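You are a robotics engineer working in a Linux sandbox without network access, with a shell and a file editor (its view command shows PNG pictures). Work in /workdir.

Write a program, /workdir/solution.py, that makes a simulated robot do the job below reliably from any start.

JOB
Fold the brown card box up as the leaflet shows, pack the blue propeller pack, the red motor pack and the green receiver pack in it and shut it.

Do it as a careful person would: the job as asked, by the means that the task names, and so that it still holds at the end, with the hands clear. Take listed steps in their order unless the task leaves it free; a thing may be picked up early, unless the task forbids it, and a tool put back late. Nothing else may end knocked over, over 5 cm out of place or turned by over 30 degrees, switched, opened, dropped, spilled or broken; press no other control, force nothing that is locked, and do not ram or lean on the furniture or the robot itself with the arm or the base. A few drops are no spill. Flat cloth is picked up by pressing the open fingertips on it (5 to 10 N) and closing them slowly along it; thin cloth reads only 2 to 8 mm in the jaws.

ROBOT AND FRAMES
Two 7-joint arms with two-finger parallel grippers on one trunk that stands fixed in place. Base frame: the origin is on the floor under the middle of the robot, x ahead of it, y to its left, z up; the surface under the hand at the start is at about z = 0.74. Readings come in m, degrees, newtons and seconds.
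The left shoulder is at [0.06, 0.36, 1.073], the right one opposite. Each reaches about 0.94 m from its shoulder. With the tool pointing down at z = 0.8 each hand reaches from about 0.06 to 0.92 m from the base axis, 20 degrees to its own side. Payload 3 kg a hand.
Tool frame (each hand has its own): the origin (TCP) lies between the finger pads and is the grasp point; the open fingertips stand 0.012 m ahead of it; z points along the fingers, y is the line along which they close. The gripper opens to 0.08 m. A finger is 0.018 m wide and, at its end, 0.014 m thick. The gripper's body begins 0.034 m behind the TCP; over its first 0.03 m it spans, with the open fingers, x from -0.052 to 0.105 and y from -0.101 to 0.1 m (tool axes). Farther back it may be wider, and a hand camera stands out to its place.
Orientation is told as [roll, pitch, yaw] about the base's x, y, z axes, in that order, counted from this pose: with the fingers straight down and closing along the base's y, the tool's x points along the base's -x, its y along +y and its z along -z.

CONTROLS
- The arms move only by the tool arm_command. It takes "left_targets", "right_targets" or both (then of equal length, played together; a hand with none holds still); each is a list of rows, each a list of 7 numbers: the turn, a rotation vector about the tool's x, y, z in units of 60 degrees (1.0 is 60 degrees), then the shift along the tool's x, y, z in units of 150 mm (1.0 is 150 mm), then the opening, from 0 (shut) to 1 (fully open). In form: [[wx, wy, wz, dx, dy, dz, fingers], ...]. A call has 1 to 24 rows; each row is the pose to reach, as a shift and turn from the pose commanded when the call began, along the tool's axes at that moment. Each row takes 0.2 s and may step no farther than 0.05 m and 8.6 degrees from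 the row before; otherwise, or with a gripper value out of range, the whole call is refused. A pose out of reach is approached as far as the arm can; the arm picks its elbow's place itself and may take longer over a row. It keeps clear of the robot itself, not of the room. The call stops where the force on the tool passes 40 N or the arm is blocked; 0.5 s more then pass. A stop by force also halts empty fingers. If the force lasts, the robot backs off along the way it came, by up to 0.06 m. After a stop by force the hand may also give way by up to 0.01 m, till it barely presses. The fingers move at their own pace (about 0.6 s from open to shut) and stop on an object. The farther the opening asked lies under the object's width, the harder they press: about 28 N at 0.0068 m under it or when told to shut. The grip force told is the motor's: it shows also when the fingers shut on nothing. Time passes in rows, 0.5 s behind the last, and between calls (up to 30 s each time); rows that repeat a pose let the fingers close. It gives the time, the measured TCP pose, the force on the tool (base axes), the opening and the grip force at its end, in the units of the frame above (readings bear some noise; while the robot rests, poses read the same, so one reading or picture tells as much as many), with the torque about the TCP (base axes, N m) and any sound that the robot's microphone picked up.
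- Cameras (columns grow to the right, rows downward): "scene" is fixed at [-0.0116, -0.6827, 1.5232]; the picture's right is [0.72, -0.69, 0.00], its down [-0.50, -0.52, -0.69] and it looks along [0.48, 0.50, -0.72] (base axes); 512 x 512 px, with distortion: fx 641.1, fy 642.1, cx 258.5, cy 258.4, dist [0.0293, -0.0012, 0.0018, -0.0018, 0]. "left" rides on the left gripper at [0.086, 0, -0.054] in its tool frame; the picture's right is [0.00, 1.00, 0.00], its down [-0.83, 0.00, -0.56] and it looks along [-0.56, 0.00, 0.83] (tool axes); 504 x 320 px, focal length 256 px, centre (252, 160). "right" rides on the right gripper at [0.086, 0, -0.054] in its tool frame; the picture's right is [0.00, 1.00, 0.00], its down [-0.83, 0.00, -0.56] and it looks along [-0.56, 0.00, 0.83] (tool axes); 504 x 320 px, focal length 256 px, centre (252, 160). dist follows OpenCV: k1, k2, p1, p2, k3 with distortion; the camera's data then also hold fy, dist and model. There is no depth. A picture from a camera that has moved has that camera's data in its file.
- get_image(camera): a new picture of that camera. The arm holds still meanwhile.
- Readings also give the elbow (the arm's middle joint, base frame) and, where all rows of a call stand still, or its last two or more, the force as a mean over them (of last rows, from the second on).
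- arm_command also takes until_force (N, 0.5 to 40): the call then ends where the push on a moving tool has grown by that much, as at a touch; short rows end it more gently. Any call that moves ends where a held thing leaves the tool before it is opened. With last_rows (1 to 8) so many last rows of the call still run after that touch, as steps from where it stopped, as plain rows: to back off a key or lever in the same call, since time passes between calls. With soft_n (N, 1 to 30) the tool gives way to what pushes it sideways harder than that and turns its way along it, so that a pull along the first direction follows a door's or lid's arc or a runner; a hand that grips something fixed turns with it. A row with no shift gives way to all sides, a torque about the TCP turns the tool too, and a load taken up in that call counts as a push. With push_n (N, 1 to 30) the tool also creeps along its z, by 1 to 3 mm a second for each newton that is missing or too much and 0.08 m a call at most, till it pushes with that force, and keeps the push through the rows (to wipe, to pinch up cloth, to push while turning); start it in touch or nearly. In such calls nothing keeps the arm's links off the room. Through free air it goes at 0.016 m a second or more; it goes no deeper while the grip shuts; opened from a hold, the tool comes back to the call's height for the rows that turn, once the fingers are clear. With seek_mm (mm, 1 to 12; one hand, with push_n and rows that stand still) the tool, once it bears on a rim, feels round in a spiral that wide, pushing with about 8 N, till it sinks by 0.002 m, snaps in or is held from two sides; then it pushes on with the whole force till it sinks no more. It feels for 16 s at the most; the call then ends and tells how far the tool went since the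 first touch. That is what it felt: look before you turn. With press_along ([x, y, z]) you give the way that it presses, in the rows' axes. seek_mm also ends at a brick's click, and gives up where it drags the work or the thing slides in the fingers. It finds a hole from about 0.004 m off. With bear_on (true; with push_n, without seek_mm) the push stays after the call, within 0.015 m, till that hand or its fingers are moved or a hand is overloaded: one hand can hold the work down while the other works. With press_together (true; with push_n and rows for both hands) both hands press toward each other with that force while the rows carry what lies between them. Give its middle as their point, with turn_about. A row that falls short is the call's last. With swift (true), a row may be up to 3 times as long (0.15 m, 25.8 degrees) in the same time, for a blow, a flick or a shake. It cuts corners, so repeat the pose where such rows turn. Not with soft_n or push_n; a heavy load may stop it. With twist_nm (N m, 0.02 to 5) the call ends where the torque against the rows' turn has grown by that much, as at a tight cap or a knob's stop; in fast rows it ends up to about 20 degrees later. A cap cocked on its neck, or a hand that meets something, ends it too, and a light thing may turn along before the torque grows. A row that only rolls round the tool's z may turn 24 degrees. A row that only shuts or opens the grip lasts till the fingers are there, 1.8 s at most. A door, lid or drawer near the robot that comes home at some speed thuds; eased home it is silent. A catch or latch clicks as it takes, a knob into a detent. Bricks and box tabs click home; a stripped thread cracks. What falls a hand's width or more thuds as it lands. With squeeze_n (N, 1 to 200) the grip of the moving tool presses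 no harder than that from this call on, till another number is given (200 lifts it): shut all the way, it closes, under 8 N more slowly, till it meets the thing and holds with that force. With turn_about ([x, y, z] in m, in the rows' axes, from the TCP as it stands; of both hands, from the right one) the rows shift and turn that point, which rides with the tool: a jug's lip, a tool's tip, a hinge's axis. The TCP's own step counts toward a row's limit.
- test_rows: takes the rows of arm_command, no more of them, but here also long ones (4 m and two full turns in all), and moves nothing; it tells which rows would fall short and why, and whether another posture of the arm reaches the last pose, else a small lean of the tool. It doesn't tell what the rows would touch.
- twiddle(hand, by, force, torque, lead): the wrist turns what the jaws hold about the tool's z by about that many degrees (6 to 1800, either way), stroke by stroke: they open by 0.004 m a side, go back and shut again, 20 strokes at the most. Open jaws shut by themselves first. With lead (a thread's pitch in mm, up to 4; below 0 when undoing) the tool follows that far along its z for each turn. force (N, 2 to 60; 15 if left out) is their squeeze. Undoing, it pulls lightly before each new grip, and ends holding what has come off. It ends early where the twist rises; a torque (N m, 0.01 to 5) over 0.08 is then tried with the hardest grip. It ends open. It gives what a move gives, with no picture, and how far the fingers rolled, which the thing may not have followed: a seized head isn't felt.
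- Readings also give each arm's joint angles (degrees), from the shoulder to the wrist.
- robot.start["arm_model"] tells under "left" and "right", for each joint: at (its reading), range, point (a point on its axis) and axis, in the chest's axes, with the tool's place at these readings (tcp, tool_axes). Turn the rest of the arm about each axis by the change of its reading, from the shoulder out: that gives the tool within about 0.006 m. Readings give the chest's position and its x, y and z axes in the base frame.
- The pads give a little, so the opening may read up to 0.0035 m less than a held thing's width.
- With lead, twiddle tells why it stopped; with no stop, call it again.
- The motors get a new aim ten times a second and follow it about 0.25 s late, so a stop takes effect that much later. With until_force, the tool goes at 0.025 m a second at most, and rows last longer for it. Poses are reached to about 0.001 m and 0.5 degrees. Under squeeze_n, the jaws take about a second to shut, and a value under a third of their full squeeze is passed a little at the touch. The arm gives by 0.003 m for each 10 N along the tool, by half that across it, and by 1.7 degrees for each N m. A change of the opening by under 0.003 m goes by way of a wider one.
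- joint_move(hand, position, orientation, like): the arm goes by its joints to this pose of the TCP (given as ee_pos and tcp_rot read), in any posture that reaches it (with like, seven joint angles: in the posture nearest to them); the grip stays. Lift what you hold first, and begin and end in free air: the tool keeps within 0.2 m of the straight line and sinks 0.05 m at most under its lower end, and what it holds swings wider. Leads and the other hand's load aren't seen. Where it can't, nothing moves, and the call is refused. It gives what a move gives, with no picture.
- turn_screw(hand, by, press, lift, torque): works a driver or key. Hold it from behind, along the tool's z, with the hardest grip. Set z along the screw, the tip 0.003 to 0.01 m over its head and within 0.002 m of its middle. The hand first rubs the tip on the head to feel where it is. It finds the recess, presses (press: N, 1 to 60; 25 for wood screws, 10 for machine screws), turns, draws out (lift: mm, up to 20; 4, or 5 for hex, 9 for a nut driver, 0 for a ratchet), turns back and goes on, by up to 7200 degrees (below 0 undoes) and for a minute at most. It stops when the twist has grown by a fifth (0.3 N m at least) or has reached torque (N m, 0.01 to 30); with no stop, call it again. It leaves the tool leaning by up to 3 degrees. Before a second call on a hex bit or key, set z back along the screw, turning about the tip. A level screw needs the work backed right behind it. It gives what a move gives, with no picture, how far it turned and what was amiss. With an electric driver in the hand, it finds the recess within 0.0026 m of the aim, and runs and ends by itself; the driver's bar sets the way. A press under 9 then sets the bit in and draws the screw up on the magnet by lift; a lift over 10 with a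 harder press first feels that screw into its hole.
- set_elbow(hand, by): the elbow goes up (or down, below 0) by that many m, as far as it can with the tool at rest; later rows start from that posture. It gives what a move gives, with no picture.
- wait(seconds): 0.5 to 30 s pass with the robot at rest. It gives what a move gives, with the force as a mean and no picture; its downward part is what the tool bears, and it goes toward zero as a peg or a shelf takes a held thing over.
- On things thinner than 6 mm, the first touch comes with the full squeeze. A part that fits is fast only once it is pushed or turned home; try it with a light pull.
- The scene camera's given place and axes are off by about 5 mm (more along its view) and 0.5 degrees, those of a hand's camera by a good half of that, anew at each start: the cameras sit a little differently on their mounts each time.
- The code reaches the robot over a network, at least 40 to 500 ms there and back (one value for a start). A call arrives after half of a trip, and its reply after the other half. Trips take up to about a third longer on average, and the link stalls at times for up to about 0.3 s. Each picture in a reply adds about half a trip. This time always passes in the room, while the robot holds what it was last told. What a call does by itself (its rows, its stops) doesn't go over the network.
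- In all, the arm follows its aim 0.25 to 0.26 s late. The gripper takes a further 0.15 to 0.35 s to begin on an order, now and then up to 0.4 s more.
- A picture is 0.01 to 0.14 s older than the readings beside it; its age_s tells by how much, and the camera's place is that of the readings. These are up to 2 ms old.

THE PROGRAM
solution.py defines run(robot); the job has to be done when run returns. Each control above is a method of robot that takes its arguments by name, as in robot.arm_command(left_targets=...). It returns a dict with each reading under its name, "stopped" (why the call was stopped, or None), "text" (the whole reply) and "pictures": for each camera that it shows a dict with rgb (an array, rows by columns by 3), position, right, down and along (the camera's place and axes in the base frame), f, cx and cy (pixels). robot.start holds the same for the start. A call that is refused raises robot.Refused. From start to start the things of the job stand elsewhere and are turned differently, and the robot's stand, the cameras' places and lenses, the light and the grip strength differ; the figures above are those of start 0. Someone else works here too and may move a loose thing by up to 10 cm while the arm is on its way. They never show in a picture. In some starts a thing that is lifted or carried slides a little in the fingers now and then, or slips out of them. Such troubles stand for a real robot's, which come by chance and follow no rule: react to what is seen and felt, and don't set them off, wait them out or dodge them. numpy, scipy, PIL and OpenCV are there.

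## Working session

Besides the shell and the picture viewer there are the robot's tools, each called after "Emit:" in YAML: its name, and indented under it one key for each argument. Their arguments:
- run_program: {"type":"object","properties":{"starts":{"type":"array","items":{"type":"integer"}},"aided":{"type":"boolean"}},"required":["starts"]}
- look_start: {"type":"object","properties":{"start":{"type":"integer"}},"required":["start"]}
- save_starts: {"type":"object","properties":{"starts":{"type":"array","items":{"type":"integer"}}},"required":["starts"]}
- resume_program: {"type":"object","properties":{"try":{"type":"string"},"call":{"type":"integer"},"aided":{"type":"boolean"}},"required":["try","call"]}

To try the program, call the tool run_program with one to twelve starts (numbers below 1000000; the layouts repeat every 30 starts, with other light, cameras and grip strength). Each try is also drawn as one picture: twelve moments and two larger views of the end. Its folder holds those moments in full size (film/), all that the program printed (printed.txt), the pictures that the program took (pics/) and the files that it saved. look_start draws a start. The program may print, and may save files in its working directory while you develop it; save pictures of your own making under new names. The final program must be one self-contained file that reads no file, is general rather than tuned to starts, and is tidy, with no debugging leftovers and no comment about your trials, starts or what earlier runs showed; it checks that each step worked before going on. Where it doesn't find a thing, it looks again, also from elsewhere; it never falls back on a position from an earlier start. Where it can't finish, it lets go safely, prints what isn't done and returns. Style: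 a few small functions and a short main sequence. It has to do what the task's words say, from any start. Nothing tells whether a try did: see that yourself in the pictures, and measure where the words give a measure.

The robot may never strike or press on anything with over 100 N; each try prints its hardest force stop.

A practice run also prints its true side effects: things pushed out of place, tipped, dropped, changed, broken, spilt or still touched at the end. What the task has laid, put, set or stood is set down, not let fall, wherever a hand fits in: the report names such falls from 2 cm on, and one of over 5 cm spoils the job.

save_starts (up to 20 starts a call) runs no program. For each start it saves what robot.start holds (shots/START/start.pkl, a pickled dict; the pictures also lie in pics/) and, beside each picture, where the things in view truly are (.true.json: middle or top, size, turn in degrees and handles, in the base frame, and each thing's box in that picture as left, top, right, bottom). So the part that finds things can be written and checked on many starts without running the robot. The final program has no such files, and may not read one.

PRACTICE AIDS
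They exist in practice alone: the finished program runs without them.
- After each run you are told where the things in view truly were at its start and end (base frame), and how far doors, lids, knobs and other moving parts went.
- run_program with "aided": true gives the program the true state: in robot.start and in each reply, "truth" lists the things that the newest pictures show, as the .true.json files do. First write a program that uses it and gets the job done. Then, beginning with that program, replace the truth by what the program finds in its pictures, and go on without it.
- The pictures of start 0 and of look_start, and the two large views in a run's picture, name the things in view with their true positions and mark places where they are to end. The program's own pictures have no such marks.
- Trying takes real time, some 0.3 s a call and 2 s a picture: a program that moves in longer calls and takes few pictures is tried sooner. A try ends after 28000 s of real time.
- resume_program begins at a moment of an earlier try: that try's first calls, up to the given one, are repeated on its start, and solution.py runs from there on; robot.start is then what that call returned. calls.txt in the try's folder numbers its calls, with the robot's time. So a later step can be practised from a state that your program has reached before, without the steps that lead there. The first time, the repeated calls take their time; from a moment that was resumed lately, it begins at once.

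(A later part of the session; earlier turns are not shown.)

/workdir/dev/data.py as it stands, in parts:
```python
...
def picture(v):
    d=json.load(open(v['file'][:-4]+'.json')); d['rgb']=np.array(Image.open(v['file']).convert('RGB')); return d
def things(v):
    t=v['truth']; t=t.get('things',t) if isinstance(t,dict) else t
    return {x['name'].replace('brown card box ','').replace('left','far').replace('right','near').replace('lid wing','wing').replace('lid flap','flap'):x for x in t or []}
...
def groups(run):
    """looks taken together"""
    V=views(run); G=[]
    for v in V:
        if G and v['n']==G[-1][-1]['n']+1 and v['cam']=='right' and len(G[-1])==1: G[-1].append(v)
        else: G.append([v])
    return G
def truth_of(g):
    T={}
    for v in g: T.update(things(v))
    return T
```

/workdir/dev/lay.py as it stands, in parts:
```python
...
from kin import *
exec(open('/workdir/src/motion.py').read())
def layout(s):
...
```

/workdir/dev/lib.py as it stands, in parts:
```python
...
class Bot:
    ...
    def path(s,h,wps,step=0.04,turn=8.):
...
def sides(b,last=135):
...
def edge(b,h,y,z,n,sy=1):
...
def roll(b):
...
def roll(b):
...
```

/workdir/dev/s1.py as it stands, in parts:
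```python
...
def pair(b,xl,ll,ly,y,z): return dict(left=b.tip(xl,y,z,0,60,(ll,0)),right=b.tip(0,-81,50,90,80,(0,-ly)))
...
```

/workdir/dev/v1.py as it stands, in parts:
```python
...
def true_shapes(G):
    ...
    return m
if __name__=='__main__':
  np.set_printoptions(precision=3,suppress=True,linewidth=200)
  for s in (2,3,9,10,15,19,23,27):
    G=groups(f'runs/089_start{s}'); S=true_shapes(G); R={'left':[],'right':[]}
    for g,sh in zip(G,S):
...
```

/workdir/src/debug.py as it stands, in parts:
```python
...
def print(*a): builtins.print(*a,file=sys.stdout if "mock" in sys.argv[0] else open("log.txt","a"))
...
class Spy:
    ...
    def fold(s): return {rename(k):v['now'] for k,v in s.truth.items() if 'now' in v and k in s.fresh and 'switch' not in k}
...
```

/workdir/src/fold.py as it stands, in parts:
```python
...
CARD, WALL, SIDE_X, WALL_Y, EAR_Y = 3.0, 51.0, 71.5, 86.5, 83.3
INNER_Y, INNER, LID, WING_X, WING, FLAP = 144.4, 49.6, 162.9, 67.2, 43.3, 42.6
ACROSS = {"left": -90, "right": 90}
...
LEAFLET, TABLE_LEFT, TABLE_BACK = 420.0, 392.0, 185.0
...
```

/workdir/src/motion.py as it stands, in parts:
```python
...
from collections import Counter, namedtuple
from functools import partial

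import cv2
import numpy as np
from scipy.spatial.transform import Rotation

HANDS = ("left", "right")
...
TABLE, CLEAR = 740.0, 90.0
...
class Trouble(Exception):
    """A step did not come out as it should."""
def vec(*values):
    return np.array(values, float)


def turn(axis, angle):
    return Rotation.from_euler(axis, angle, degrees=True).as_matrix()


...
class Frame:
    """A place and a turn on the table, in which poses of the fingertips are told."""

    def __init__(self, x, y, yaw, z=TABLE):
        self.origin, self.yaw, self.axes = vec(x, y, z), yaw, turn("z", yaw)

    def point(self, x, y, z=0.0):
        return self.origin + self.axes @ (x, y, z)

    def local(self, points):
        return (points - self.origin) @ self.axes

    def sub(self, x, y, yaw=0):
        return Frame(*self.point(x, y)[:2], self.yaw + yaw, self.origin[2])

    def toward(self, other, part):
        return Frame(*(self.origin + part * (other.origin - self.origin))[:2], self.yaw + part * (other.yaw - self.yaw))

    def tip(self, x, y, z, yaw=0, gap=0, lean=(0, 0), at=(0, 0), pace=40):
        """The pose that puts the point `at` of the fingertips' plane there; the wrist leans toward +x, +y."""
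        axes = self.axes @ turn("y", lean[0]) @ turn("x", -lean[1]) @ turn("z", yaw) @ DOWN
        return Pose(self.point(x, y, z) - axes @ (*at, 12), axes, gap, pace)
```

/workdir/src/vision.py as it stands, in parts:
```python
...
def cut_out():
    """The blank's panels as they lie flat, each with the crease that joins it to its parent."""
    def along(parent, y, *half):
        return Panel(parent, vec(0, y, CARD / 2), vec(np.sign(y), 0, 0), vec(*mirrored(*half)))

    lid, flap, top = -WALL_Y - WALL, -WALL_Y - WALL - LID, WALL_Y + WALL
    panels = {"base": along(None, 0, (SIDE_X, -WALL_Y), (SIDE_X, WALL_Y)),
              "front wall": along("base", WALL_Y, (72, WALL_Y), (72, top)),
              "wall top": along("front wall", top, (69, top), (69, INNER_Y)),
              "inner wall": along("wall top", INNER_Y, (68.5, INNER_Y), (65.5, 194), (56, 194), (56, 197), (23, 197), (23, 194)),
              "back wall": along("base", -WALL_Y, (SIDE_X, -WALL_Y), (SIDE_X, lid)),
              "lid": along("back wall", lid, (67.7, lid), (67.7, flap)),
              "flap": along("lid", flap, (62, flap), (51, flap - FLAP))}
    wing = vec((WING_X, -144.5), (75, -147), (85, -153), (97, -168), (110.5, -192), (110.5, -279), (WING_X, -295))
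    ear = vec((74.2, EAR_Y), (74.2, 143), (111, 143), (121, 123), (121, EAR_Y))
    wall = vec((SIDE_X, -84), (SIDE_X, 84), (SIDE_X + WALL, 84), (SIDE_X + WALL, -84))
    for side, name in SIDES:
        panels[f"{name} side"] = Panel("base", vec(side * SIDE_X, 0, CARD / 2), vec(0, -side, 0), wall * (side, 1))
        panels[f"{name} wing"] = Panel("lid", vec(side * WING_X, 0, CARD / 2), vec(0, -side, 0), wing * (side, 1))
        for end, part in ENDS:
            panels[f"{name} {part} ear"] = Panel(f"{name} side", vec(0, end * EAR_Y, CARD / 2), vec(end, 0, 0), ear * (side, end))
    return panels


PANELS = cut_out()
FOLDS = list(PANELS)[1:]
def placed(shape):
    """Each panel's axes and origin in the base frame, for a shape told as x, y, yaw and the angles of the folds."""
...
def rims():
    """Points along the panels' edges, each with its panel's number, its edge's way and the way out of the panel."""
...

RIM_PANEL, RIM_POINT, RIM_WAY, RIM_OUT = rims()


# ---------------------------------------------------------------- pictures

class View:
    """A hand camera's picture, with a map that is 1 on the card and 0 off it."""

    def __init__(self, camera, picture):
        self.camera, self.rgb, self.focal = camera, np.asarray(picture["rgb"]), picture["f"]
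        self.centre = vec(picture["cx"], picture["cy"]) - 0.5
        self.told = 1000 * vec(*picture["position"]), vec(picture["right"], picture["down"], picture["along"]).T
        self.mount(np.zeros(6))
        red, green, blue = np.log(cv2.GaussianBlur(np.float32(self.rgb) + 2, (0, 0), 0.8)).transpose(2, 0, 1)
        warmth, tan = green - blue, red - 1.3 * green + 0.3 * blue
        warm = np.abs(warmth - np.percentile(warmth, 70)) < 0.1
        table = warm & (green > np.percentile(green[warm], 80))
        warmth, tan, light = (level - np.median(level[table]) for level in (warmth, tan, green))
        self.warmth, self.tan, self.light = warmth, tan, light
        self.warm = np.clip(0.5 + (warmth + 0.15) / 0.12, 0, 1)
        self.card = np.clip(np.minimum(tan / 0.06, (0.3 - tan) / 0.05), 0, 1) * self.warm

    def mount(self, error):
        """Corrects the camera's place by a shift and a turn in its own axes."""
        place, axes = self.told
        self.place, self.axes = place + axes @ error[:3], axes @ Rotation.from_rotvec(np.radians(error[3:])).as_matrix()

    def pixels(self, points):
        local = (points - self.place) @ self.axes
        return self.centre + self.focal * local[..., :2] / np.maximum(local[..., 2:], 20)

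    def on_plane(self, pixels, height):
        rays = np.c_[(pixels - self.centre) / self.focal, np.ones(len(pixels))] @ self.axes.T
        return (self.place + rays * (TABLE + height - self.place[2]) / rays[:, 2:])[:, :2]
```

View /tmp/m.png

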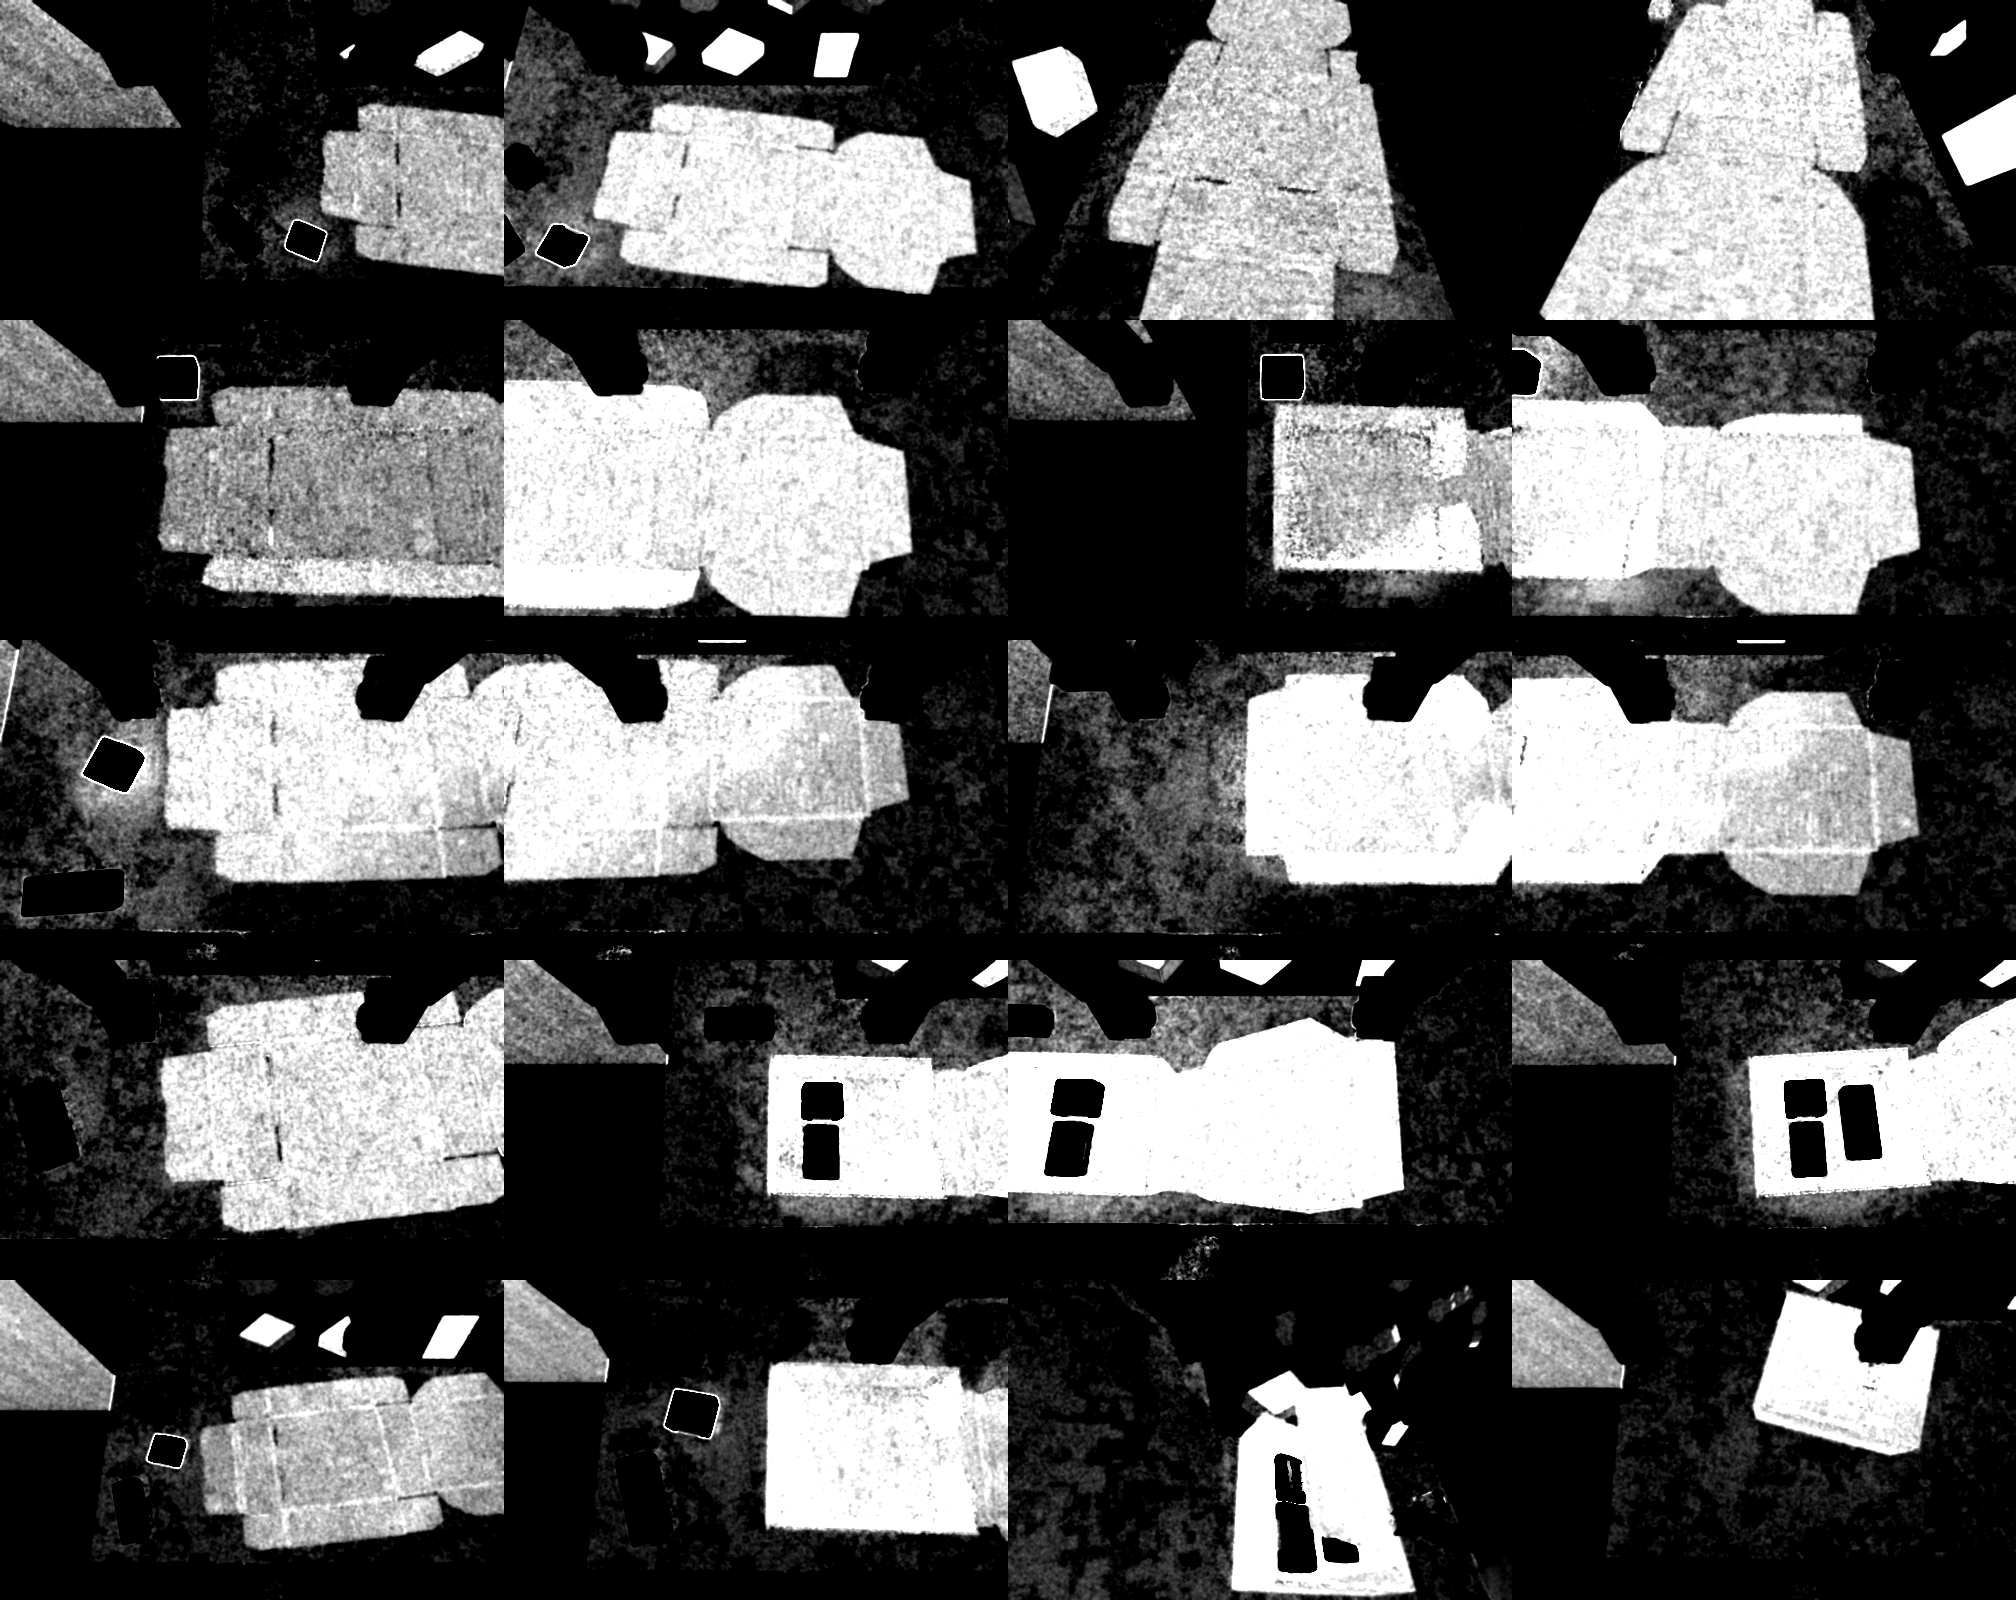

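```bash
cd /workdir; python3 - <<'E'
s=open('src/vision.py').read()
s=s[:s.index('# ---------------------------------------------------------------- pictures')]
s+='''# ---------------------------------------------------------------- pictures

FINGER_ROWS, ALL_MOUNTS = 215, np.zeros((2, 6))


class View:
    """A hand camera's picture.  Card is told from the table by its redder tan; `card` is 1 on it and 0 off it."""

    def __init__(self, camera, picture, error):
        self.camera, self.rgb, self.focal = camera, np.asarray(picture["rgb"]), picture["f"]
        self.centre = vec(picture["cx"], picture["cy"]) - 0.5
        self.told = 1000 * vec(*picture["position"]), vec(picture["right"], picture["down"], picture["along"]).T
        self.mount(error)
        red, green, blue = np.log(cv2.GaussianBlur(np.float32(self.rgb) + 2, (0, 0), 0.8)).transpose(2, 0, 1)
        warmth, tan = green - blue, red - 1.3 * green + 0.3 * blue
        brown = np.abs(warmth - np.percentile(warmth, 70)) < 0.1
        table = brown & (green >= np.percentile(green[brown], 80))
        warmth, tan = warmth - np.median(warmth[table]), tan - np.median(tan[table])
        self.warm = np.clip(0.5 + (warmth + 0.15) / 0.12, 0, 1)
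        self.card = np.clip(tan / np.median(np.append(tan[brown & (np.abs(tan - 0.075) < 0.045)], 0.06)), 0, 1) * self.warm
        hidden = (np.abs(tan) > 0.22) | (self.warm < 0.5) & (np.arange(len(tan)) > FINGER_ROWS)[:, None]
        self.seen = 1 - cv2.dilate(cv2.medianBlur(np.float32(hidden), 3), np.ones((5, 5)))
        self.votes = ((self.card - 0.5) * self.seen)[::2, ::2].copy()

    def mount(self, error):
        """Corrects the camera's place by a shift and a turn in its own axes."""
        place, axes = self.told
        self.place, self.axes = place + axes @ error[:3], axes @ Rotation.from_rotvec(np.radians(error[3:6])).as_matrix()

    def pixels(self, points):
        local = (points - self.place) @ self.axes
        return self.centre + self.focal * local[..., :2] / np.maximum(local[..., 2:], 20)

    def on_plane(self, pixels, height):
        rays = np.c_[(pixels - self.centre) / self.focal, np.ones(len(pixels))] @ self.axes.T
        return (self.place + rays * (TABLE + height - self.place[2]) / rays[:, 2:])[:, :2]

    def silhouette(self, places, scale=1):
        mask = np.zeros(self.card[::scale, ::scale].shape, np.uint8)
        for corners in np.split(np.int32(16 / scale * self.pixels(carried(places, CORNER_PANEL, CORNER)) + 0.5), FACE_ENDS):
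            cv2.fillPoly(mask, [corners], 1, shift=4)
        return mask


def sample(picture, pixels):
    return cv2.remap(np.float32(picture), np.float32(pixels), None, cv2.INTER_LINEAR)


def agreement(views, shape):
    """How much more card than other things the shape covers in the pictures."""
    places = placed(shape)
    return sum(view.votes[view.silhouette(places, 2) > 0].sum() for view in views)


def edges(view, shape, reach):
    """Pairs the points on the shape's silhouette with the card's edge in the picture; also tells how many there were to pair."""
    places = placed(shape)
    eye = np.einsum("nji,nj->ni", places[0][RIM_PANEL], view.place - carried(places, RIM_PANEL, RIM_POINT))
    points = RIM_POINT - np.outer(np.sign((eye * RIM_OUT).sum(axis=1) * eye[:, 2]), (0, 0, CARD / 2))
    at, ahead = (view.pixels(carried(places, RIM_PANEL, points + shift)) for shift in (0, RIM_WAY))
    way = (ahead - at) / np.maximum(np.linalg.norm(ahead - at, axis=1, keepdims=True), 1e-6)
    across, steps = way[:, ::-1] * (1, -1), np.arange(-reach - 3, reach + 3.1, 0.5)
    mask = sample(view.silhouette(places), at[:, None] + across[:, None] * vec(-5, -2.2, 2.2, 5)[:, None]) > 0.5
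    flip = mask[:, :2].all(axis=1) * 1.0 * ~mask[:, 2:].any(axis=1) - mask[:, 2:].all(axis=1) * 1.0 * ~mask[:, :2].any(axis=1)
    out = across * flip[:, None]
    line = at[:, None] + out[:, None] * steps[:, None]
    profile = gaussian_filter1d(np.mean([sample(view.card, line + k * way[:, None]) for k in (-1.5, 0, 1.5)], axis=0), 1.5, axis=1)
    fall = profile[:, :-10] - profile[:, 10:]
    best, rows = fall[:, 1:-1].argmax(axis=1) + 1, np.arange(len(at))
    weights = np.maximum(fall - 0.6 * fall[rows, best, None], 0) * (np.abs(np.arange(fall.shape[1]) - best[:, None]) < 6) + 1e-9
    found = at + out * (weights @ steps[5:-5] / weights.sum(axis=1))[:, None]
    visible = (flip != 0) & (sample(view.seen, line[:, 4:-4]).min(axis=1) > 0.9)
    kept = visible & (fall[rows, best] > 0.33)
    return RIM_PANEL[kept], points[kept], found[kept], out[kept], visible.sum()


def refine(views, shape, mounts, spread, mount_spread=0.0):
    """Fits the shape, and the cameras' mounts if they have any spread, to the card's edges.

    Returns both, and the part of the silhouette that lies on an edge.
    """
    scale = np.r_[spread, np.tile(MOUNT_SPREAD * mount_spread, 2)]
    start, free = np.r_[shape, mounts.ravel()], np.flatnonzero(scale)

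    def unpack(change):
        values = start.copy()
        values[free] += change * scale[free]
        for view in views:
            view.mount(values[len(shape):].reshape(mounts.shape)[HANDS.index(view.camera)])
        return values[:len(shape)], values[len(shape):].reshape(mounts.shape)

    def misses(change):
        shape, mounts = unpack(change)
        places = placed(shape)
        return np.concatenate([((view.pixels(carried(places, panels, points)) - found) * out).sum(axis=1) + mounts[HANDS.index(view.camera), 6]
                               for view, (panels, points, found, out, _) in zip(views, pairs)])

    change = np.zeros(len(free))
    for reach, slack in ((8, 3), (4, 1.5), (3, 0.8), (2, 0.6)):
        pairs = [edges(view, unpack(change)[0], reach) for view in views]
        for _ in range(2):
            miss = misses(change)
            slopes = np.stack([(misses(change + 0.01 * unit) - miss) / 0.01 for unit in np.eye(len(free))], axis=1)
            weighted = slopes.T / (1 + (miss / slack) ** 2) / 2
            change -= np.linalg.solve(weighted @ slopes + np.eye(len(free)), weighted @ miss + change)
    return *unpack(change), np.sum(np.abs(misses(change)) < 1.5) / max(40, sum(pair[-1] for pair in pairs))


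def climb(score, start, steps, halvings):
    """Changes one value at a time by ever smaller steps as long as the score grows."""
    best, top = start, score(start)
    for part in 0.5 ** np.arange(halvings):
        moved = True
        while moved:
            moved = False
            for index, sign in product(np.flatnonzero(steps), (1, -1)):
                trial = best + sign * part * steps * (np.arange(len(best)) == index)
                if (value := score(trial)) > top:
                    best, top, moved = trial, value, True
    return best
'''
s=s.replace('''RIM_PANEL, RIM_POINT, RIM_WAY, RIM_OUT = rims()
''','''def carried(places, panels, points):
    """Where points of the flat blank are once their panels are so placed."""
    return np.einsum("nij,nj->ni", places[0][panels], points) + places[1][panels]


RIM_PANEL, RIM_POINT, RIM_WAY, RIM_OUT = rims()
FACES = [(number, np.c_[panel.corners, np.full(len(panel.corners), z)]) for number, panel in enumerate(PANELS.values()) for z in (0, CARD)]
CORNER, CORNER_PANEL = np.vstack([face for _, face in FACES]), np.concatenate([[number] * len(face) for number, face in FACES])
FACE_ENDS = np.cumsum([len(face) for _, face in FACES])[:-1]
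''').replace("FINGER_ROWS, ALL_MOUNTS = 215, np.zeros((2, 6))","FINGER_ROWS, MOUNT_SPREAD = 215, vec(3, 3, 3, 0.35, 0.35, 0.35, 0.5)")
open('src/vision.py','w').write(s)
s=open('src/motion.py').read()
s=s.replace("from functools import partial\n","from functools import partial\nfrom itertools import product\n").replace("from scipy.spatial","from scipy.ndimage import gaussian_filter1d\nfrom scipy.spatial")
open('src/motion.py','w').write(s)
E
cat > dev/v3.py <<'E'
import sys,time; sys.path.insert(0,'dev')
from v1 import *
np.set_printoptions(precision=2,suppress=True,linewidth=200)
def load(g,mounts): return [View(v['cam'],picture(v),mounts[HANDS.index(v['cam'])]) for v in g]
if __name__=='__main__':
  for s in (2,3,9,10,15,19,23,27):
    G=groups(f'runs/089_start{s}'); S=true_shapes(G); M=np.zeros((2,7))
    V=sum((load(g,M) for g in G[:3]),[]); t=time.time()
    sh,M,q=refine(V,S[2],M,np.r_[20,20,10,np.zeros(14)],1)
    print(s,(sh-S[2])[:3],M[0],M[1],round(q,2),round(time.time()-t,1))
    E=[]
    for g,T in zip(G[3:],S[3:]):
        if g[0]['tag'][0]=='pack': continue
        sh,_,q=refine(load(g,M),T,M,np.r_[20,20,10,np.full(14,3.)]); E.append(np.r_[(sh-T)[:3],q,np.abs(sh-T)[3:].max()])
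    E=np.array(E); print('   mean',E.mean(0),'sd',E.std(0),'max',np.abs(E).max(0),'minq',E[:,3].min().round(2))
E
python3 dev/v3.py
```

```text
2 [0.01 0.46 0.07] [-0.35  4.6  -1.66  0.05 -0.09 -0.13 -0.11] [ 0.49 -0.85  2.3  -0.04 -0.04  0.12 -0.18] 0.95 0.2
   mean [-0.12  0.52 -0.01  0.95  2.21] sd [0.27 0.52 0.1  0.03 0.48] max [0.6  1.35 0.28 0.98 3.23] minq 0.88
3 [0.55 0.52 0.06] [-0.62 -1.15  9.31 -0.27  0.05 -0.08 -0.12] [ 1.89  2.86  2.54  0.07  0.22  0.22 -0.39] 0.98 0.2
   mean [0.06 0.49 0.01 0.91 2.43] sd [0.28 0.36 0.06 0.07 0.42] max [0.53 1.14 0.13 0.97 3.7 ] minq 0.75
9 [-0.01  0.28 -0.07] [-2.08 -1.7   1.26 -0.17 -0.04 -0.01 -0.29] [-1.08  0.41  2.01 -0.02 -0.09  0.2  -0.02] 0.99 0.2
   mean [ 0.03  0.77 -0.17  0.93  2.4 ] sd [0.17 0.03 0.11 0.03 0.12] max [0.28 0.8  0.31 0.97 2.49] minq 0.9
10 [-0.54  0.2  -0.09] [ 3.48 -1.6   0.78 -0.24 -0.27  0.18 -0.01] [-2.78 -2.66  0.25  0.11  0.13 -0.04 -0.12] 0.99 0.2
   mean [-0.69  0.35 -0.08  0.95  2.44] sd [0.53 0.24 0.08 0.02 0.74] max [3.09 0.85 0.29 0.99 5.11] minq 0.89
15 [-0.46  1.02  0.16] [ 1.86 -1.95 -6.46  0.2  -0.03 -0.16 -0.7 ] [-0.06 -1.14  7.6   0.23 -0.21 -0.16 -0.26] 0.98 0.2
   mean [-0.35  1.34  0.15  0.89  2.85] sd [0.28 0.41 0.06 0.12 1.53] max [0.85 3.13 0.31 0.98 9.64] minq 0.36
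19 [-0.23  0.37 -0.25] [ 0.03 -0.81 -1.76  0.09 -0.14 -0.16 -0.18] [-4.02  1.64  1.05 -0.04 -0.16  0.44 -0.18] 0.96 0.2
   mean [-0.72  0.5  -0.2   0.92  2.51] sd [0.19 0.25 0.08 0.07 0.52] max [1.1  1.02 0.34 0.98 3.53] minq 0.76
23 [-0.09  0.7   0.16] [-0.62 -2.06 -3.82 -0.12 -0.05 -0.06 -0.38] [ 1.2  -0.42  7.7   0.25  0.07 -0.43 -0.3 ] 0.99 0.2
   mean [-0.16  0.76  0.08  0.92  2.62] sd [0.43 0.45 0.14 0.05 1.38] max [1.   1.35 0.44 0.99 8.77] minq 0.83
27 [-0.35  0.22  0.06] [ 2.33 -2.67 -1.   -0.22  0.31  0.06 -0.33] [ 2.88 -2.39 -1.77 -0.24  0.19 -0.09 -0.32] 0.99 0.2
   mean [-0.53  0.38  0.01  0.91  2.68] sd [0.19 0.31 0.08 0.08 0.39] max [0.83 1.11 0.16 0.98 3.71] minq 0.73
```

```bash
cd /workdir; sed -i 's/vec(3, 3, 3, 0.35, 0.35, 0.35, 0.5)/vec(3, 3, 6, 0.3, 0.3, 0.3, 0.4)/' src/vision.py; cat > dev/v4.py <<'E'
import sys,time; sys.path.insert(0,'dev')
from v3 import *
from collections import defaultdict
R=defaultdict(list)
for s in (2,3,9,10,15,19,23,27):
    G=groups(f'runs/089_start{s}'); S=true_shapes(G); M=np.zeros((2,7))
    V=sum((load(g,M) for g in G[:3]),[])
    sh,M,q=refine(V,S[2],M,np.r_[.3,.3,.1,np.zeros(14)],1)
    for v in V:
        pn,pt,found,out,_=edges(v,sh,3); pl=placed(sh)
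        at=v.pixels(carried(pl,pn,pt)); miss=((found-at)*out).sum(1)-M[HANDS.index(v.camera),6]
        for k in range(len(pn)):
            i=np.flatnonzero((RIM_PANEL==pn[k])&(np.abs(RIM_POINT[:,:2]-pt[k,:2]).sum(1)<1e-6))[0]
            sc=((v.pixels(carried(pl,pn[k:k+1],pt[k:k+1]+RIM_OUT[i]))-at[k])*out[k]).sum()
            if abs(sc)>0.4: R[(round(abs(pt[k,0]),1),round(pt[k,1],1),round(RIM_OUT[i,0]*np.sign(pt[k,0]),2),round(RIM_OUT[i,1],2),list(PANELS)[pn[k]].replace('far ','').replace('near ',''))].append(miss[k]/sc)
last=None
for k in sorted(R,key=lambda k:(k[4],k[2],k[3],k[0],k[1])):
    if len(R[k])<8: continue
    if k[2:]!=last: print('\n',k[4],k[2:4],end=': '); last=k[2:]
    print(f"({k[0]:.0f},{k[1]:.0f}){np.median(R[k]):+.1f}",end=' ')
E
python3 dev/v4.py
```

```text
 back ear (np.float64(-1.0), np.float64(-0.0)): (74,-140)-1.0 
 back ear (np.float64(0.0), np.float64(-1.0)): (82,-143)-0.9 (87,-143)-1.0 (93,-143)-0.8 (98,-143)-0.9 (103,-143)-0.9 (108,-143)-1.1 
 back ear (np.float64(0.89), np.float64(-0.45)): (112,-140)-0.9 (115,-136)-0.4 (117,-130)-0.4 (120,-126)-0.6 
 back ear (np.float64(1.0), np.float64(-0.0)): (121,-120)-0.3 (121,-114)+0.0 (121,-109)-0.1 (121,-103)-0.2 (121,-98)-0.2 (121,-92)-0.2 (121,-86)+0.5 
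 flap (np.float64(-0.0), np.float64(-1.0)): (2,-343)+0.9 (8,-343)+0.6 (13,-343)+0.6 (18,-343)+1.0 (23,-343)+1.0 (28,-343)+0.9 (33,-343)+0.6 (38,-343)+0.7 (43,-343)+0.8 (43,-343)+0.5 (48,-343)+0.3 
 flap (np.float64(0.97), np.float64(-0.25)): (52,-340)-0.1 (53,-335)+0.1 (54,-330)+0.2 (56,-324)+0.4 (57,-319)+0.3 (59,-314)+0.5 (60,-308)+0.5 (61,-303)+0.9 
 front ear (np.float64(-1.0), np.float64(-0.0)): (74,140)-0.4 
 front ear (np.float64(-0.0), np.float64(1.0)): (77,143)-0.4 (82,143)+0.1 (87,143)+0.3 (93,143)+0.2 (98,143)+0.1 (103,143)+0.1 (108,143)-0.2 
 front ear (np.float64(0.89), np.float64(0.45)): (112,140)-0.1 (115,136)-0.2 (117,130)-0.1 (120,126)-0.1 
 front ear (np.float64(1.0), np.float64(0.0)): (121,86)+0.0 (121,92)-0.2 (121,98)-0.2 (121,103)-0.5 (121,109)-0.1 (121,114)-0.2 (121,120)-0.3 
 inner wall (np.float64(0.0), np.float64(1.0)): (0,194)-0.1 (5,194)-0.5 (10,194)-0.8 (15,194)-0.6 (20,194)+0.3 (26,197)-0.7 (31,197)-0.2 (37,197)-0.4 (42,197)-0.6 (48,197)-0.6 (53,197)-0.6 
 inner wall (np.float64(1.0), np.float64(0.06)): (66,191)+0.4 (66,186)+0.6 (66,180)+0.4 (67,175)+0.6 (67,169)+0.5 (67,164)+0.4 (68,158)+0.5 (68,153)+0.6 (68,147)+0.6 
 lid (np.float64(-0.0), np.float64(-1.0)): (65,-300)+0.9 
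 lid (np.float64(1.0), np.float64(0.0)): (68,-298)+0.5 (68,-145)+0.9 (68,-140)+1.3 
 side (np.float64(1.0), np.float64(0.0)): (122,-82)-0.1 (122,-76)-0.1 (122,-71)+0.0 (122,-66)+0.0 (122,-61)-0.0 (122,-56)+0.1 (122,-51)+0.3 (122,-46)+0.3 (122,-41)+0.1 (122,-36)-0.0 (122,-30)+0.4 (122,-26)+0.1 (122,-20)-0.0 (122,-15)+0.2 (122,-10)+0.3 (122,-5)+0.2 (122,0)+0.1 (122,5)+0.1 (122,10)+0.0 (122,15)+0.1 (122,20)+0.2 (122,26)+0.2 (122,30)+0.3 (122,36)+0.3 (122,41)+0.3 (122,46)+0.3 (122,51)+0.4 (122,56)+0.2 (122,61)+0.1 (122,66)+0.2 (122,71)+0.2 (122,76)+0.3 (122,82)-0.1 
 wing (np.float64(0.35), np.float64(-0.94)): (70,-294)+0.4 (74,-292)-0.5 (79,-291)-0.4 (84,-289)-0.5 (89,-287)-0.6 (94,-285)-0.6 (98,-283)-0.8 (103,-282)-0.9 (108,-280)-1.4 
 wing (np.float64(0.51), np.float64(0.86)): (78,-148)-0.2 (82,-152)+0.3 
 wing (np.float64(0.78), np.float64(0.62)): (87,-156)+0.3 (91,-160)+0.6 (95,-166)+0.2 
 wing (np.float64(0.87), np.float64(0.49)): (98,-170)+0.2 (101,-175)+0.4 (104,-180)+0.4 (106,-185)+0.1 (109,-190)-0.3 
 wing (np.float64(1.0), np.float64(0.0)): (110,-276)-1.0 (110,-271)-0.6 (110,-266)-0.5 (110,-261)-0.4 (110,-256)-0.4 (110,-251)-0.4 (110,-246)-0.4 (110,-241)-0.2 (110,-236)-0.2 (110,-230)-0.3 (110,-225)-0.3 (110,-220)-0.3 (110,-215)-0.1 (110,-210)-0.2 (110,-205)-0.3 (110,-200)-0.3 (110,-195)-0.4 
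```

```bash
cd /workdir; python3 - <<'E'
s=open('src/vision.py').read()
s=s.replace("(68.5, INNER_Y), (65.5, 194), (56, 194), (56, 197), (23, 197), (23, 194)","(69, INNER_Y), (66, 193.6), (56, 193.6), (56, 196.6), (23, 196.6), (23, 193.6)")
s=s.replace("(67.7, lid), (67.7, flap)","(68.4, lid), (68.4, flap)").replace("(62, flap), (51, flap - FLAP)","(62.8, flap), (51, flap - FLAP)")
s=s.replace("(110.5, -192), (110.5, -279)","(110.2, -191), (110.2, -277.8)").replace("(74.2, 143), (111, 143), (121, 123)","(74.2, 142.5), (111, 142.5), (121, 122.5)")
open('src/vision.py','w').write(s)
s=open('src/fold.py').read()
s=s.replace("67.2, 43.3, 42.6","67.2, 43.3, 43.2")
open('src/fold.py','w').write(s)
E
python3 dev/v3.py | grep mean
python3 - <<'E'
import sys; sys.path.insert(0,'dev')
from v1 import *
np.set_printoptions(precision=0,suppress=True,linewidth=200)
print(FOLDS)
for s,a in ((3,13),(19,10),(27,16),(10,30),(15,26),(23,30)):
    G=groups(f'runs/089_start{s}'); S=true_shapes(G); print(s)
    for i in range(a,len(G)): print(i,S[i],list(G[i][0]['tag'][1])[:1])
E
```

```text
   mean [-0.11  0.64 -0.02  0.96  1.75] sd [0.26 0.48 0.1  0.03 0.72] max [0.65 1.53 0.23 0.99 3.91] minq 0.88
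   mean [0.15 0.51 0.   0.92 1.75] sd [0.26 0.29 0.06 0.06 0.75] max [0.59 1.05 0.13 0.98 3.79] minq 0.78
   mean [ 0.17  0.6  -0.18  0.95  1.95] sd [0.2  0.11 0.11 0.03 0.87] max [0.44 0.75 0.32 0.99 3.14] minq 0.91
   mean [-0.73  0.19 -0.04  0.95  1.36] sd [0.48 0.23 0.08 0.02 0.75] max [2.97 0.52 0.23 0.99 4.52] minq 0.89
   mean [-0.26  1.17  0.15  0.9   2.11] sd [0.23 0.41 0.07 0.12 1.84] max [0.54 2.96 0.32 0.99 9.89] minq 0.35
   mean [-0.69  0.32 -0.14  0.93  1.55] sd [0.2  0.24 0.08 0.07 0.78] max [1.15 0.64 0.28 0.99 3.53] minq 0.77
   mean [-0.12  0.61  0.13  0.93  2.13] sd [0.43 0.43 0.13 0.04 1.47] max [0.9  1.42 0.36 0.98 8.52] minq 0.84
   mean [-0.44  0.28  0.01  0.91  1.68] sd [0.2  0.29 0.08 0.08 0.64] max [0.83 0.84 0.16 0.99 3.49] minq 0.74
['front wall', 'wall top', 'inner wall', 'back wall', 'lid', 'flap', 'far side', 'far wing', 'far front ear', 'far back ear', 'near side', 'near wing', 'near front ear', 'near back ear']
3
13 [ 469. -166.   -2.   -0.   -0.    0.   -0.    0.    0.   63.    0.   89.    0.   63.    0.   90.   90.] ['near back ear']
14 [ 469. -166.   -2.   -0.   -0.    0.    0.    0.    0.   63.    0.   89.   90.   63.    0.   90.   90.] ['far back ear']
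15 [ 470. -166.   -2.   46.   18.    4.    0.   -0.    0.   63.    0.   90.   90.   63.    0.   90.   90.] ['front wall']
16 [ 469. -130.   -2.   50.   31.   68.    0.   -0.    1.   63.    0.   86.   90.   62.    0.   86.   90.] ['inner wall']
17 [ 470. -130.   -2.   50.   35.   68.    0.   -0.    1.   63.    0.   90.   91.   90.    0.   90.   90.] ['inner wall']
18 [ 471. -131.   -2.   50.   35.   68.    0.   -0.    1.   63.    0.   90.   91.   90.    0.   90.   90.] ['inner wall']
19
10 [ 518. -138.   -1.   -0.   -0.    0.   -0.    0.    0.   63.    0.   91.    0.   63.    0.   90.   89.] ['near back ear']
11 [ 518. -137.   -1.   -0.   -0.    0.    0.    0.    0.   63.    0.   91.   90.   63.    0.   90.   89.] ['far back ear']
12 [ 519. -137.   -1.   47.   17.    4.    0.   -0.    0.   63.    0.   91.   90.   63.    0.   90.   89.] ['front wall']
13 [ 522. -101.   -1.   50.   34.   67.    0.    0.    1.   64.    0.   86.   89.   64.    0.   86.   89.] ['inner wall']
14 [ 524. -101.   -1.   49.   38.   66.    0.   -0.    1.   64.    0.   91.   90.   90.    0.   90.   89.] ['inner wall']
15 [ 524. -101.   -1.   47.   39.   67.    0.   -0.    1.   64.    0.   91.   90.   90.    0.   90.   90.] ['inner wall']
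27
16 [ 417. -159.   -0.    0.   -0.    0.   -0.    0.   -0.   63.    0.   88.    0.   63.    0.   89.   90.] ['near back ear']
17 [ 417. -159.   -0.   -0.   -0.    0.    0.    0.   -0.   63.    0.   88.   90.   63.    0.   89.   90.] ['far back ear']
18 [ 427. -176.   -2.    0.   -0.   -0.    0.    0.   -0.   63.    0.   88.   89.   63.    0.   89.   90.] ['front wall']
19 [ 425. -244.   -2.   41.   16.    6.    0.   -0.   -0.   63.    0.   88.   89.   63.    0.   89.   89.] ['front wall']
20 [ 429. -210.   -2.   51.   36.   62.    0.    0.    0.   64.    0.   86.   85.   64.    0.   87.   89.] ['inner wall']
21 [ 438. -212.   -0.   51.   40.   57.    0.   -0.    0.   64.    0.   88.   87.   90.    0.   90.   72.] ['inner wall']
22 [ 447. -214.   -0.   51.   40.   56.    0.    0.    0.   90.    0.   89.   87.   64.    0.   90.   72.] ['inner wall']
10
30 [362.  15.  -2.  90.  94.  86.  32.  -0.  47.  90.  90.  90.  91.  90.  89.  90.  91.] []
31 [362.  15.  -2.  90.  94.  86.  32.  -0.  47.  90.  90.  90.  91.  90.  89.  90.  91.] ['b']
32 [362.  15.  -2.  90.  94.  86.  32.  -0.  47.  90.  90.  90.  91.  90.  89.  90.  91.] []
33 [368.  42.   3.  90.  93.  86.  44.  25.  64.  90.  90.  90.  91.  90.  89.  90.  91.] ['back wall']
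34 [367.  55.   3.  90.  93.  86.  90.  62.  47.  90.  90.  90.  91.  90.  89.  90.  91.] ['back wall']
35 [367.  60.   3.  90.  93.  86.  87.  92.  88.  90.  89.  90.  89.  90.  89.  90.  90.] ['back wall']
15
26 [366.  14.  -0.  90.  80. 100.  -0.   0.   0.  89.  20.  90.  89.  89.  21.  90.  88.] ['near wing']
27 [367.  14.  -1.  90.  80. 100.   0.  -0.   0.  89.  90.  90.  89.  89.  21.  90.  86.] ['far wing']
28 [367.  14.  -1.  90.  80. 100.  -0.   0.   0.  89.  90.  90.  89.  89.  90.  90.  86.] ['near wing']
29 [366.  15.  -1.  90.  93.  86.  -0.   0.   0.  90.  90.  90.  89.  89.  90.  90.  86.] ['back wall']
30 [366.  15.  -1.  90.  93.  86.  12.  -1.  -0.  90.  90.  90.  89.  89.   0.  90.  86.] ['back wall']
31 [368.  16.  -2.  90.  93.  86.  12.  -2.   0.  90.  88.  90.  89.  89.  21.  90.  86.] ['near wing']
32 [418.   5. -10.  90.  93.  86.  12.  -3.   0.  90.  88.  90.  89.  92.  60.  90.  88.] ['near wing']
33 [499. -20. -24.  90.  93.  86.  13.  -2.   0.  90.  88.  90.  89.  92.  60.  90.  88.] ['near wing']
23
30 [460. -10. -16.  90.  92.  88.  32.   2.  50.  90.  89.  90.  88.  91.  90.  90.  90.] ['r']
31 [460. -10. -16.  90.  92.  88.  32.   2.  50.  90.  89.  90.  88.  91.  90.  90.  90.] []
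32 [460. -10. -16.  90.  92.  88.  32.   2.  50.  90.  89.  90.  88.  91.  90.  90.  90.] ['b']
33 [460. -10. -16.  90.  92.  88.  32.   2.  50.  90.  89.  90.  88.  91.  90.  90.  90.] []
34 [461.  -2. -16.  90.  92.  88.  91.  63.  49.  90.  89.  90.  88.  91.  90.  90.  90.] ['back wall']
35 [463.   4. -16.  90.  92.  88.  88.  92.  88.  90.  89.  90.  89.  91.  89.  90.  90.] ['back wall']
```

```bash
cd /workdir; python3 - <<'E'
s=open('src/vision.py').read()
s+='''

def find_shape(views, guesses, loose, mounts, mount_spread=0.0):
    """The shape near one of the guesses that fits the pictures best; `loose` marks the folds that may be far from the guess."""
    def score(guess, shape):
        return agreement(views, shape) - 0.3 * np.abs(shape - guess)[3:].sum()

    found = []
    for guess in guesses:
        moved = climb(partial(score, guess), guess, np.r_[24, 24, 6, 0 * loose], 3)
        found.append(climb(partial(score, guess), moved, np.r_[4, 4, 1, 16 * loose], 3))
    best = max(found, key=lambda shape: score(guesses[0], shape) + 0.25 * np.abs(shape - guesses[0])[3:].sum())
    return refine(views, best, mounts, np.r_[20, 20, 10, 3 + 3 * loose] if best[3:].any() else np.r_[20, 20, 10, 0 * loose], mount_spread)


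def search(views, shape, reach):
    """The likeliest few places of the box round about the given one."""
    shifts = np.arange(-reach, reach + 1, 45)
    places = [shape + np.r_[x, y, yaw, 0 * shape[3:]] for x, y, yaw in product(shifts, shifts, (-30, -15, 0, 15, 30))]
    return sorted(places, key=partial(agreement, views))[-3:]


def find_leaflet(views):
    """The middle of the leaflet's foot, where the table meets white paper along a straight line."""
    grid = np.dstack(np.broadcast_arrays(*np.meshgrid(np.arange(440, 800, 1.5), np.arange(-600, 300, 3)), TABLE))
    edge = 0
    for view in views:
        grey = sample(1 - view.warm, view.pixels(grid))
        warm = sample(view.warm, view.pixels(grid))
        edge = np.maximum(edge, np.roll(warm, 2, axis=1) * np.roll(grey, -2, axis=1))
    length = cv2.GaussianBlur(cv2.blur(edge, (1, int(LEAFLET / 3)), borderType=cv2.BORDER_CONSTANT), (0, 0), 1.5)
    if length.max() < 0.4:
        raise Trouble("the leaflet was not found")
    return Frame(*grid[np.unravel_index(length.argmax(), length.shape)][:2], 0)


def pack_spots(view, pack):
    """The places where a blob of the pack's colour stands on a footprint of its size, each with its misfit."""
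    rgb = cv2.GaussianBlur(np.float32(view.rgb), (0, 0), 0.6) + 4
    own, others = rgb[..., pack.channel], np.delete(rgb, pack.channel, axis=2).max(axis=2)
    mask = cv2.morphologyEx(np.uint8(1 - others / own > pack.purity), cv2.MORPH_CLOSE, np.ones((5, 5)))
    for blob in cv2.findContours(mask, cv2.RETR_EXTERNAL, cv2.CHAIN_APPROX_SIMPLE)[0]:
        hull = cv2.convexHull(blob)[:, 0]
        if cv2.contourArea(hull) < 120 or hull.min() < 1 or (hull.max(axis=0) + 2 > mask.shape[::-1]).any():
            continue
        length, width, height = pack.size
        for size, doubt in ((pack.size, 0), ((length, height, width), 2)):
            area, foot = cv2.intersectConvexConvex(*[np.float32(view.on_plane(hull, z)) for z in (1, size[2] + 1)])
            if area > 100:
                (x, y), sides, yaw = cv2.minAreaRect(foot)
                spot = Frame(x, y, yaw + 90 * (sides[1] > sides[0]), size=size)
                yield np.abs(np.sort(sides)[::-1] - size[:2]).max() + doubt + 20 * max(0, 0.85 - area / np.prod(sides)), spot
'''
open('src/vision.py','w').write(s)
s=open('src/motion.py').read()
s=s.replace('''    """A place and a turn on the table, in which poses of the fingertips are told."""

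    def __init__(self, x, y, yaw, z=TABLE):
        self.origin, self.yaw, self.axes = vec(x, y, z), yaw, turn("z", yaw)
''','''    """A place and a turn on the table, with the size of what lies there; poses of the fingertips are told in it."""

    def __init__(self, x, y, yaw, size=(0, 0, 0)):
        self.origin, self.yaw, self.axes, self.size = vec(x, y, TABLE), yaw, turn("z", yaw), size
''').replace('''    def sub(self, x, y, yaw=0):
        return Frame(*self.point(x, y)[:2], self.yaw + yaw, self.origin[2])''','''    def sub(self, x, y, yaw=0, size=(0, 0, 0)):
        return Frame(*self.point(x, y)[:2], self.yaw + yaw, size)''')
open('src/motion.py','w').write(s)
E
cat > dev/v5.py <<'E'
import sys,time; sys.path.insert(0,'dev')
from v3 import *
Pack = namedtuple("Pack", "name size berth channel purity")
PACKS = (Pack("green receiver pack", (58, 34, 17), (-28, 26), 1, 0.2), Pack("red motor pack", (44, 40, 20), (33, 26), 0, 0.5),
         Pack("blue propeller pack", (84, 34, 18), (0, -37), 2, 0.27))
for s in (2,3,9,10,15,19,23,27):
    G=groups(f'runs/089_start{s}'); S=true_shapes(G); M=np.zeros((2,7)); t=time.time()
    V=load(G[0],M); sh,_,q=find_shape(V,search(V,np.r_[450,-120,0,np.zeros(14)],180),np.zeros(14),M,1)
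    L={}
    for g in G: L.update(truth_of(g))
    L=1000*vec(*L['box leaflet']['centre'][:2])-(96.5,0) if 'box leaflet' in L else vec(0,0)
    print(s,(sh-S[0])[:3],round(q,2),round(time.time()-t,1),'leaflet',L,find_leaflet(V).origin[:2]-L,end=' ')
    V=sum((load(g,M) for g in G[:3]),[]); sh,M,q=refine(V,sh,M,np.r_[20,20,10,np.zeros(14)],1)
    print(find_leaflet(V).origin[:2]-L)
    for p in PACKS:
        E=[]; miss=0; close=[]
        for i,g in enumerate(G):
            for v,w in zip(g,load(g,M)):
                c=sorted(pack_spots(w,p),key=lambda c:c[0]); T=things(v).get(p.name) 
                if c and c[0][0]<6:
                    if T is None: print('   no truth',p.name,i,v['cam'],c[0][0].round(1),c[0][1].origin); continue
                    e=np.r_[c[0][1].origin[:2]-1000*vec(*T['centre'][:2]),(c[0][1].yaw-T['yaw']+90)%180-90,c[0][0]]; E.append(e)
                    if v['tag'][0]=='pack' and v['tag'][1]==p.name: close.append(e)
                    if np.abs(e[:2]).max()>3 or abs(e[2])>5: print('   bad',p.name,i,v['cam'],e,c[0][1].size)
                elif T and v['tag'][0]=='pack' and v['tag'][1]==p.name: print('   missed',p.name,i,c[:1])
        E=np.array(E).reshape(-1,4); print('  ',p.name[0],len(E),np.abs(E).mean(0) if len(E) else '',*close)
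E
python3 dev/v5.py
```

```text
2 [-1.43  1.37  0.08] 0.98 0.7 leaflet [602.5 -70. ] [1. 4.] [2.5 4. ]
   bad green receiver pack 24 right [-0.26  3.17 -0.17  1.29] (58, 34, 17)
   g 8 [0.23 1.41 0.25 1.65] [-0.34  0.38  0.23  2.18]
   r 26 [0.31 0.4  0.69 1.78] [-0.33  0.54 -0.7   1.66]
   b 26 [0.23 0.62 0.25 1.77] [0.7  1.17 0.15 2.55]
3 [-1.03 -1.19  0.14] 1.0 0.6 leaflet [0. 0.] [ 654.5 -165. ] [ 656. -162.]
   g 17 [0.21 0.8  0.25 3.03]
   r 4 [0.31 0.78 1.1  3.26] [-0.27 -0.71  0.22  2.21]
   b 3 [0.11 1.35 0.52 3.6 ]
9 [ 0.13  2.19 -0.16] 1.0 0.7 leaflet [0. 0.] [ 656. -258.] [ 656. -264.]
   g 2 [0.51 0.51 0.05 3.91]
   r 3 [0.63 0.48 0.22 2.29] [ 0.34  1.06 -0.14  3.15]
   b 1 [1.32 0.84 0.14 4.73]
10 [1.3  0.6  0.05] 1.0 0.6 leaflet [ 538.5 -201. ] [3.5 3. ] [2. 0.]
   g 10 [0.39 0.88 0.52 1.69] [-1.45 -0.04 -0.38  2.24]
   bad red motor pack 34 left [  1.03  -6.34 -89.84   4.9 ] (44, 40, 20)
   r 14 [0.93 1.27 6.85 1.7 ] [-1.16  1.41 -0.29  2.68]
   b 15 [0.6  0.7  0.22 2.61] [-1.5  -0.18  0.05  2.72] [-0.41  0.79 -0.55  2.82]
15 [2.4  0.14 0.11] 1.0 0.7 leaflet [ 552.5 -270. ] [6. 3.] [3. 3.]
   g 4 [0.89 0.82 0.25 1.58] [0.85 0.95 0.17 1.59] [1.2  0.72 0.34 1.87]
   r 26 [0.66 0.76 0.26 3.71] [ 0.71  0.67 -0.26  3.52]
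   b 7 [0.69 0.32 0.74 1.61] [-0.66 -0.13  0.39  1.27]
19 [-0.41  2.59 -0.13] 0.99 0.6 leaflet [0. 0.] [ 707. -120.] [ 705.5 -123. ]
   g 4 [0.52 0.7  0.14 4.02]
   r 1 [0.11 1.25 0.04 3.64]
   b 1 [0.06 0.98 0.34 5.35]
23 [ 1.72  0.89 -0.05] 1.0 0.6 leaflet [0. 0.] [ 557. -120.] [ 555.5 -114. ]
   bad green receiver pack 29 right [1.33 3.27 0.26 1.31] (58, 34, 17)
   bad green receiver pack 31 right [1.17 3.51 0.59 1.37] (58, 34, 17)
   bad green receiver pack 33 right [ 0.83  3.29 -0.03  1.93] (58, 34, 17)
   bad green receiver pack 34 left [-0.75 -4.36  0.4   4.92] (58, 34, 17)
   g 30 [1.05 1.22 0.57 2.41] [-0.13  0.22  0.3   1.91]
   bad red motor pack 31 right [-0.27  4.03 -2.78  4.68] (44, 40, 20)
   bad red motor pack 33 right [-0.14  3.81 -2.82  3.75] (44, 40, 20)
   r 34 [0.82 0.84 0.5  2.92] [-0.21  0.89  0.18  3.29]
   b 33 [1.07 0.85 0.1  2.64] [-0.87  0.44 -0.    2.38]
27 [ 0.92 -3.89 -0.07] 0.99 0.6 leaflet [0. 0.] [ 606.5 -261. ] [ 605. -270.]
   g 1 [0.74 1.46 0.43 5.73]
   r 4 [0.95 0.57 0.39 3.56] [-1.48  0.34  0.23  3.53]
   b 7 [0.27 0.63 0.52 3.85] [-0.12  0.96 -0.16  3.43]
```

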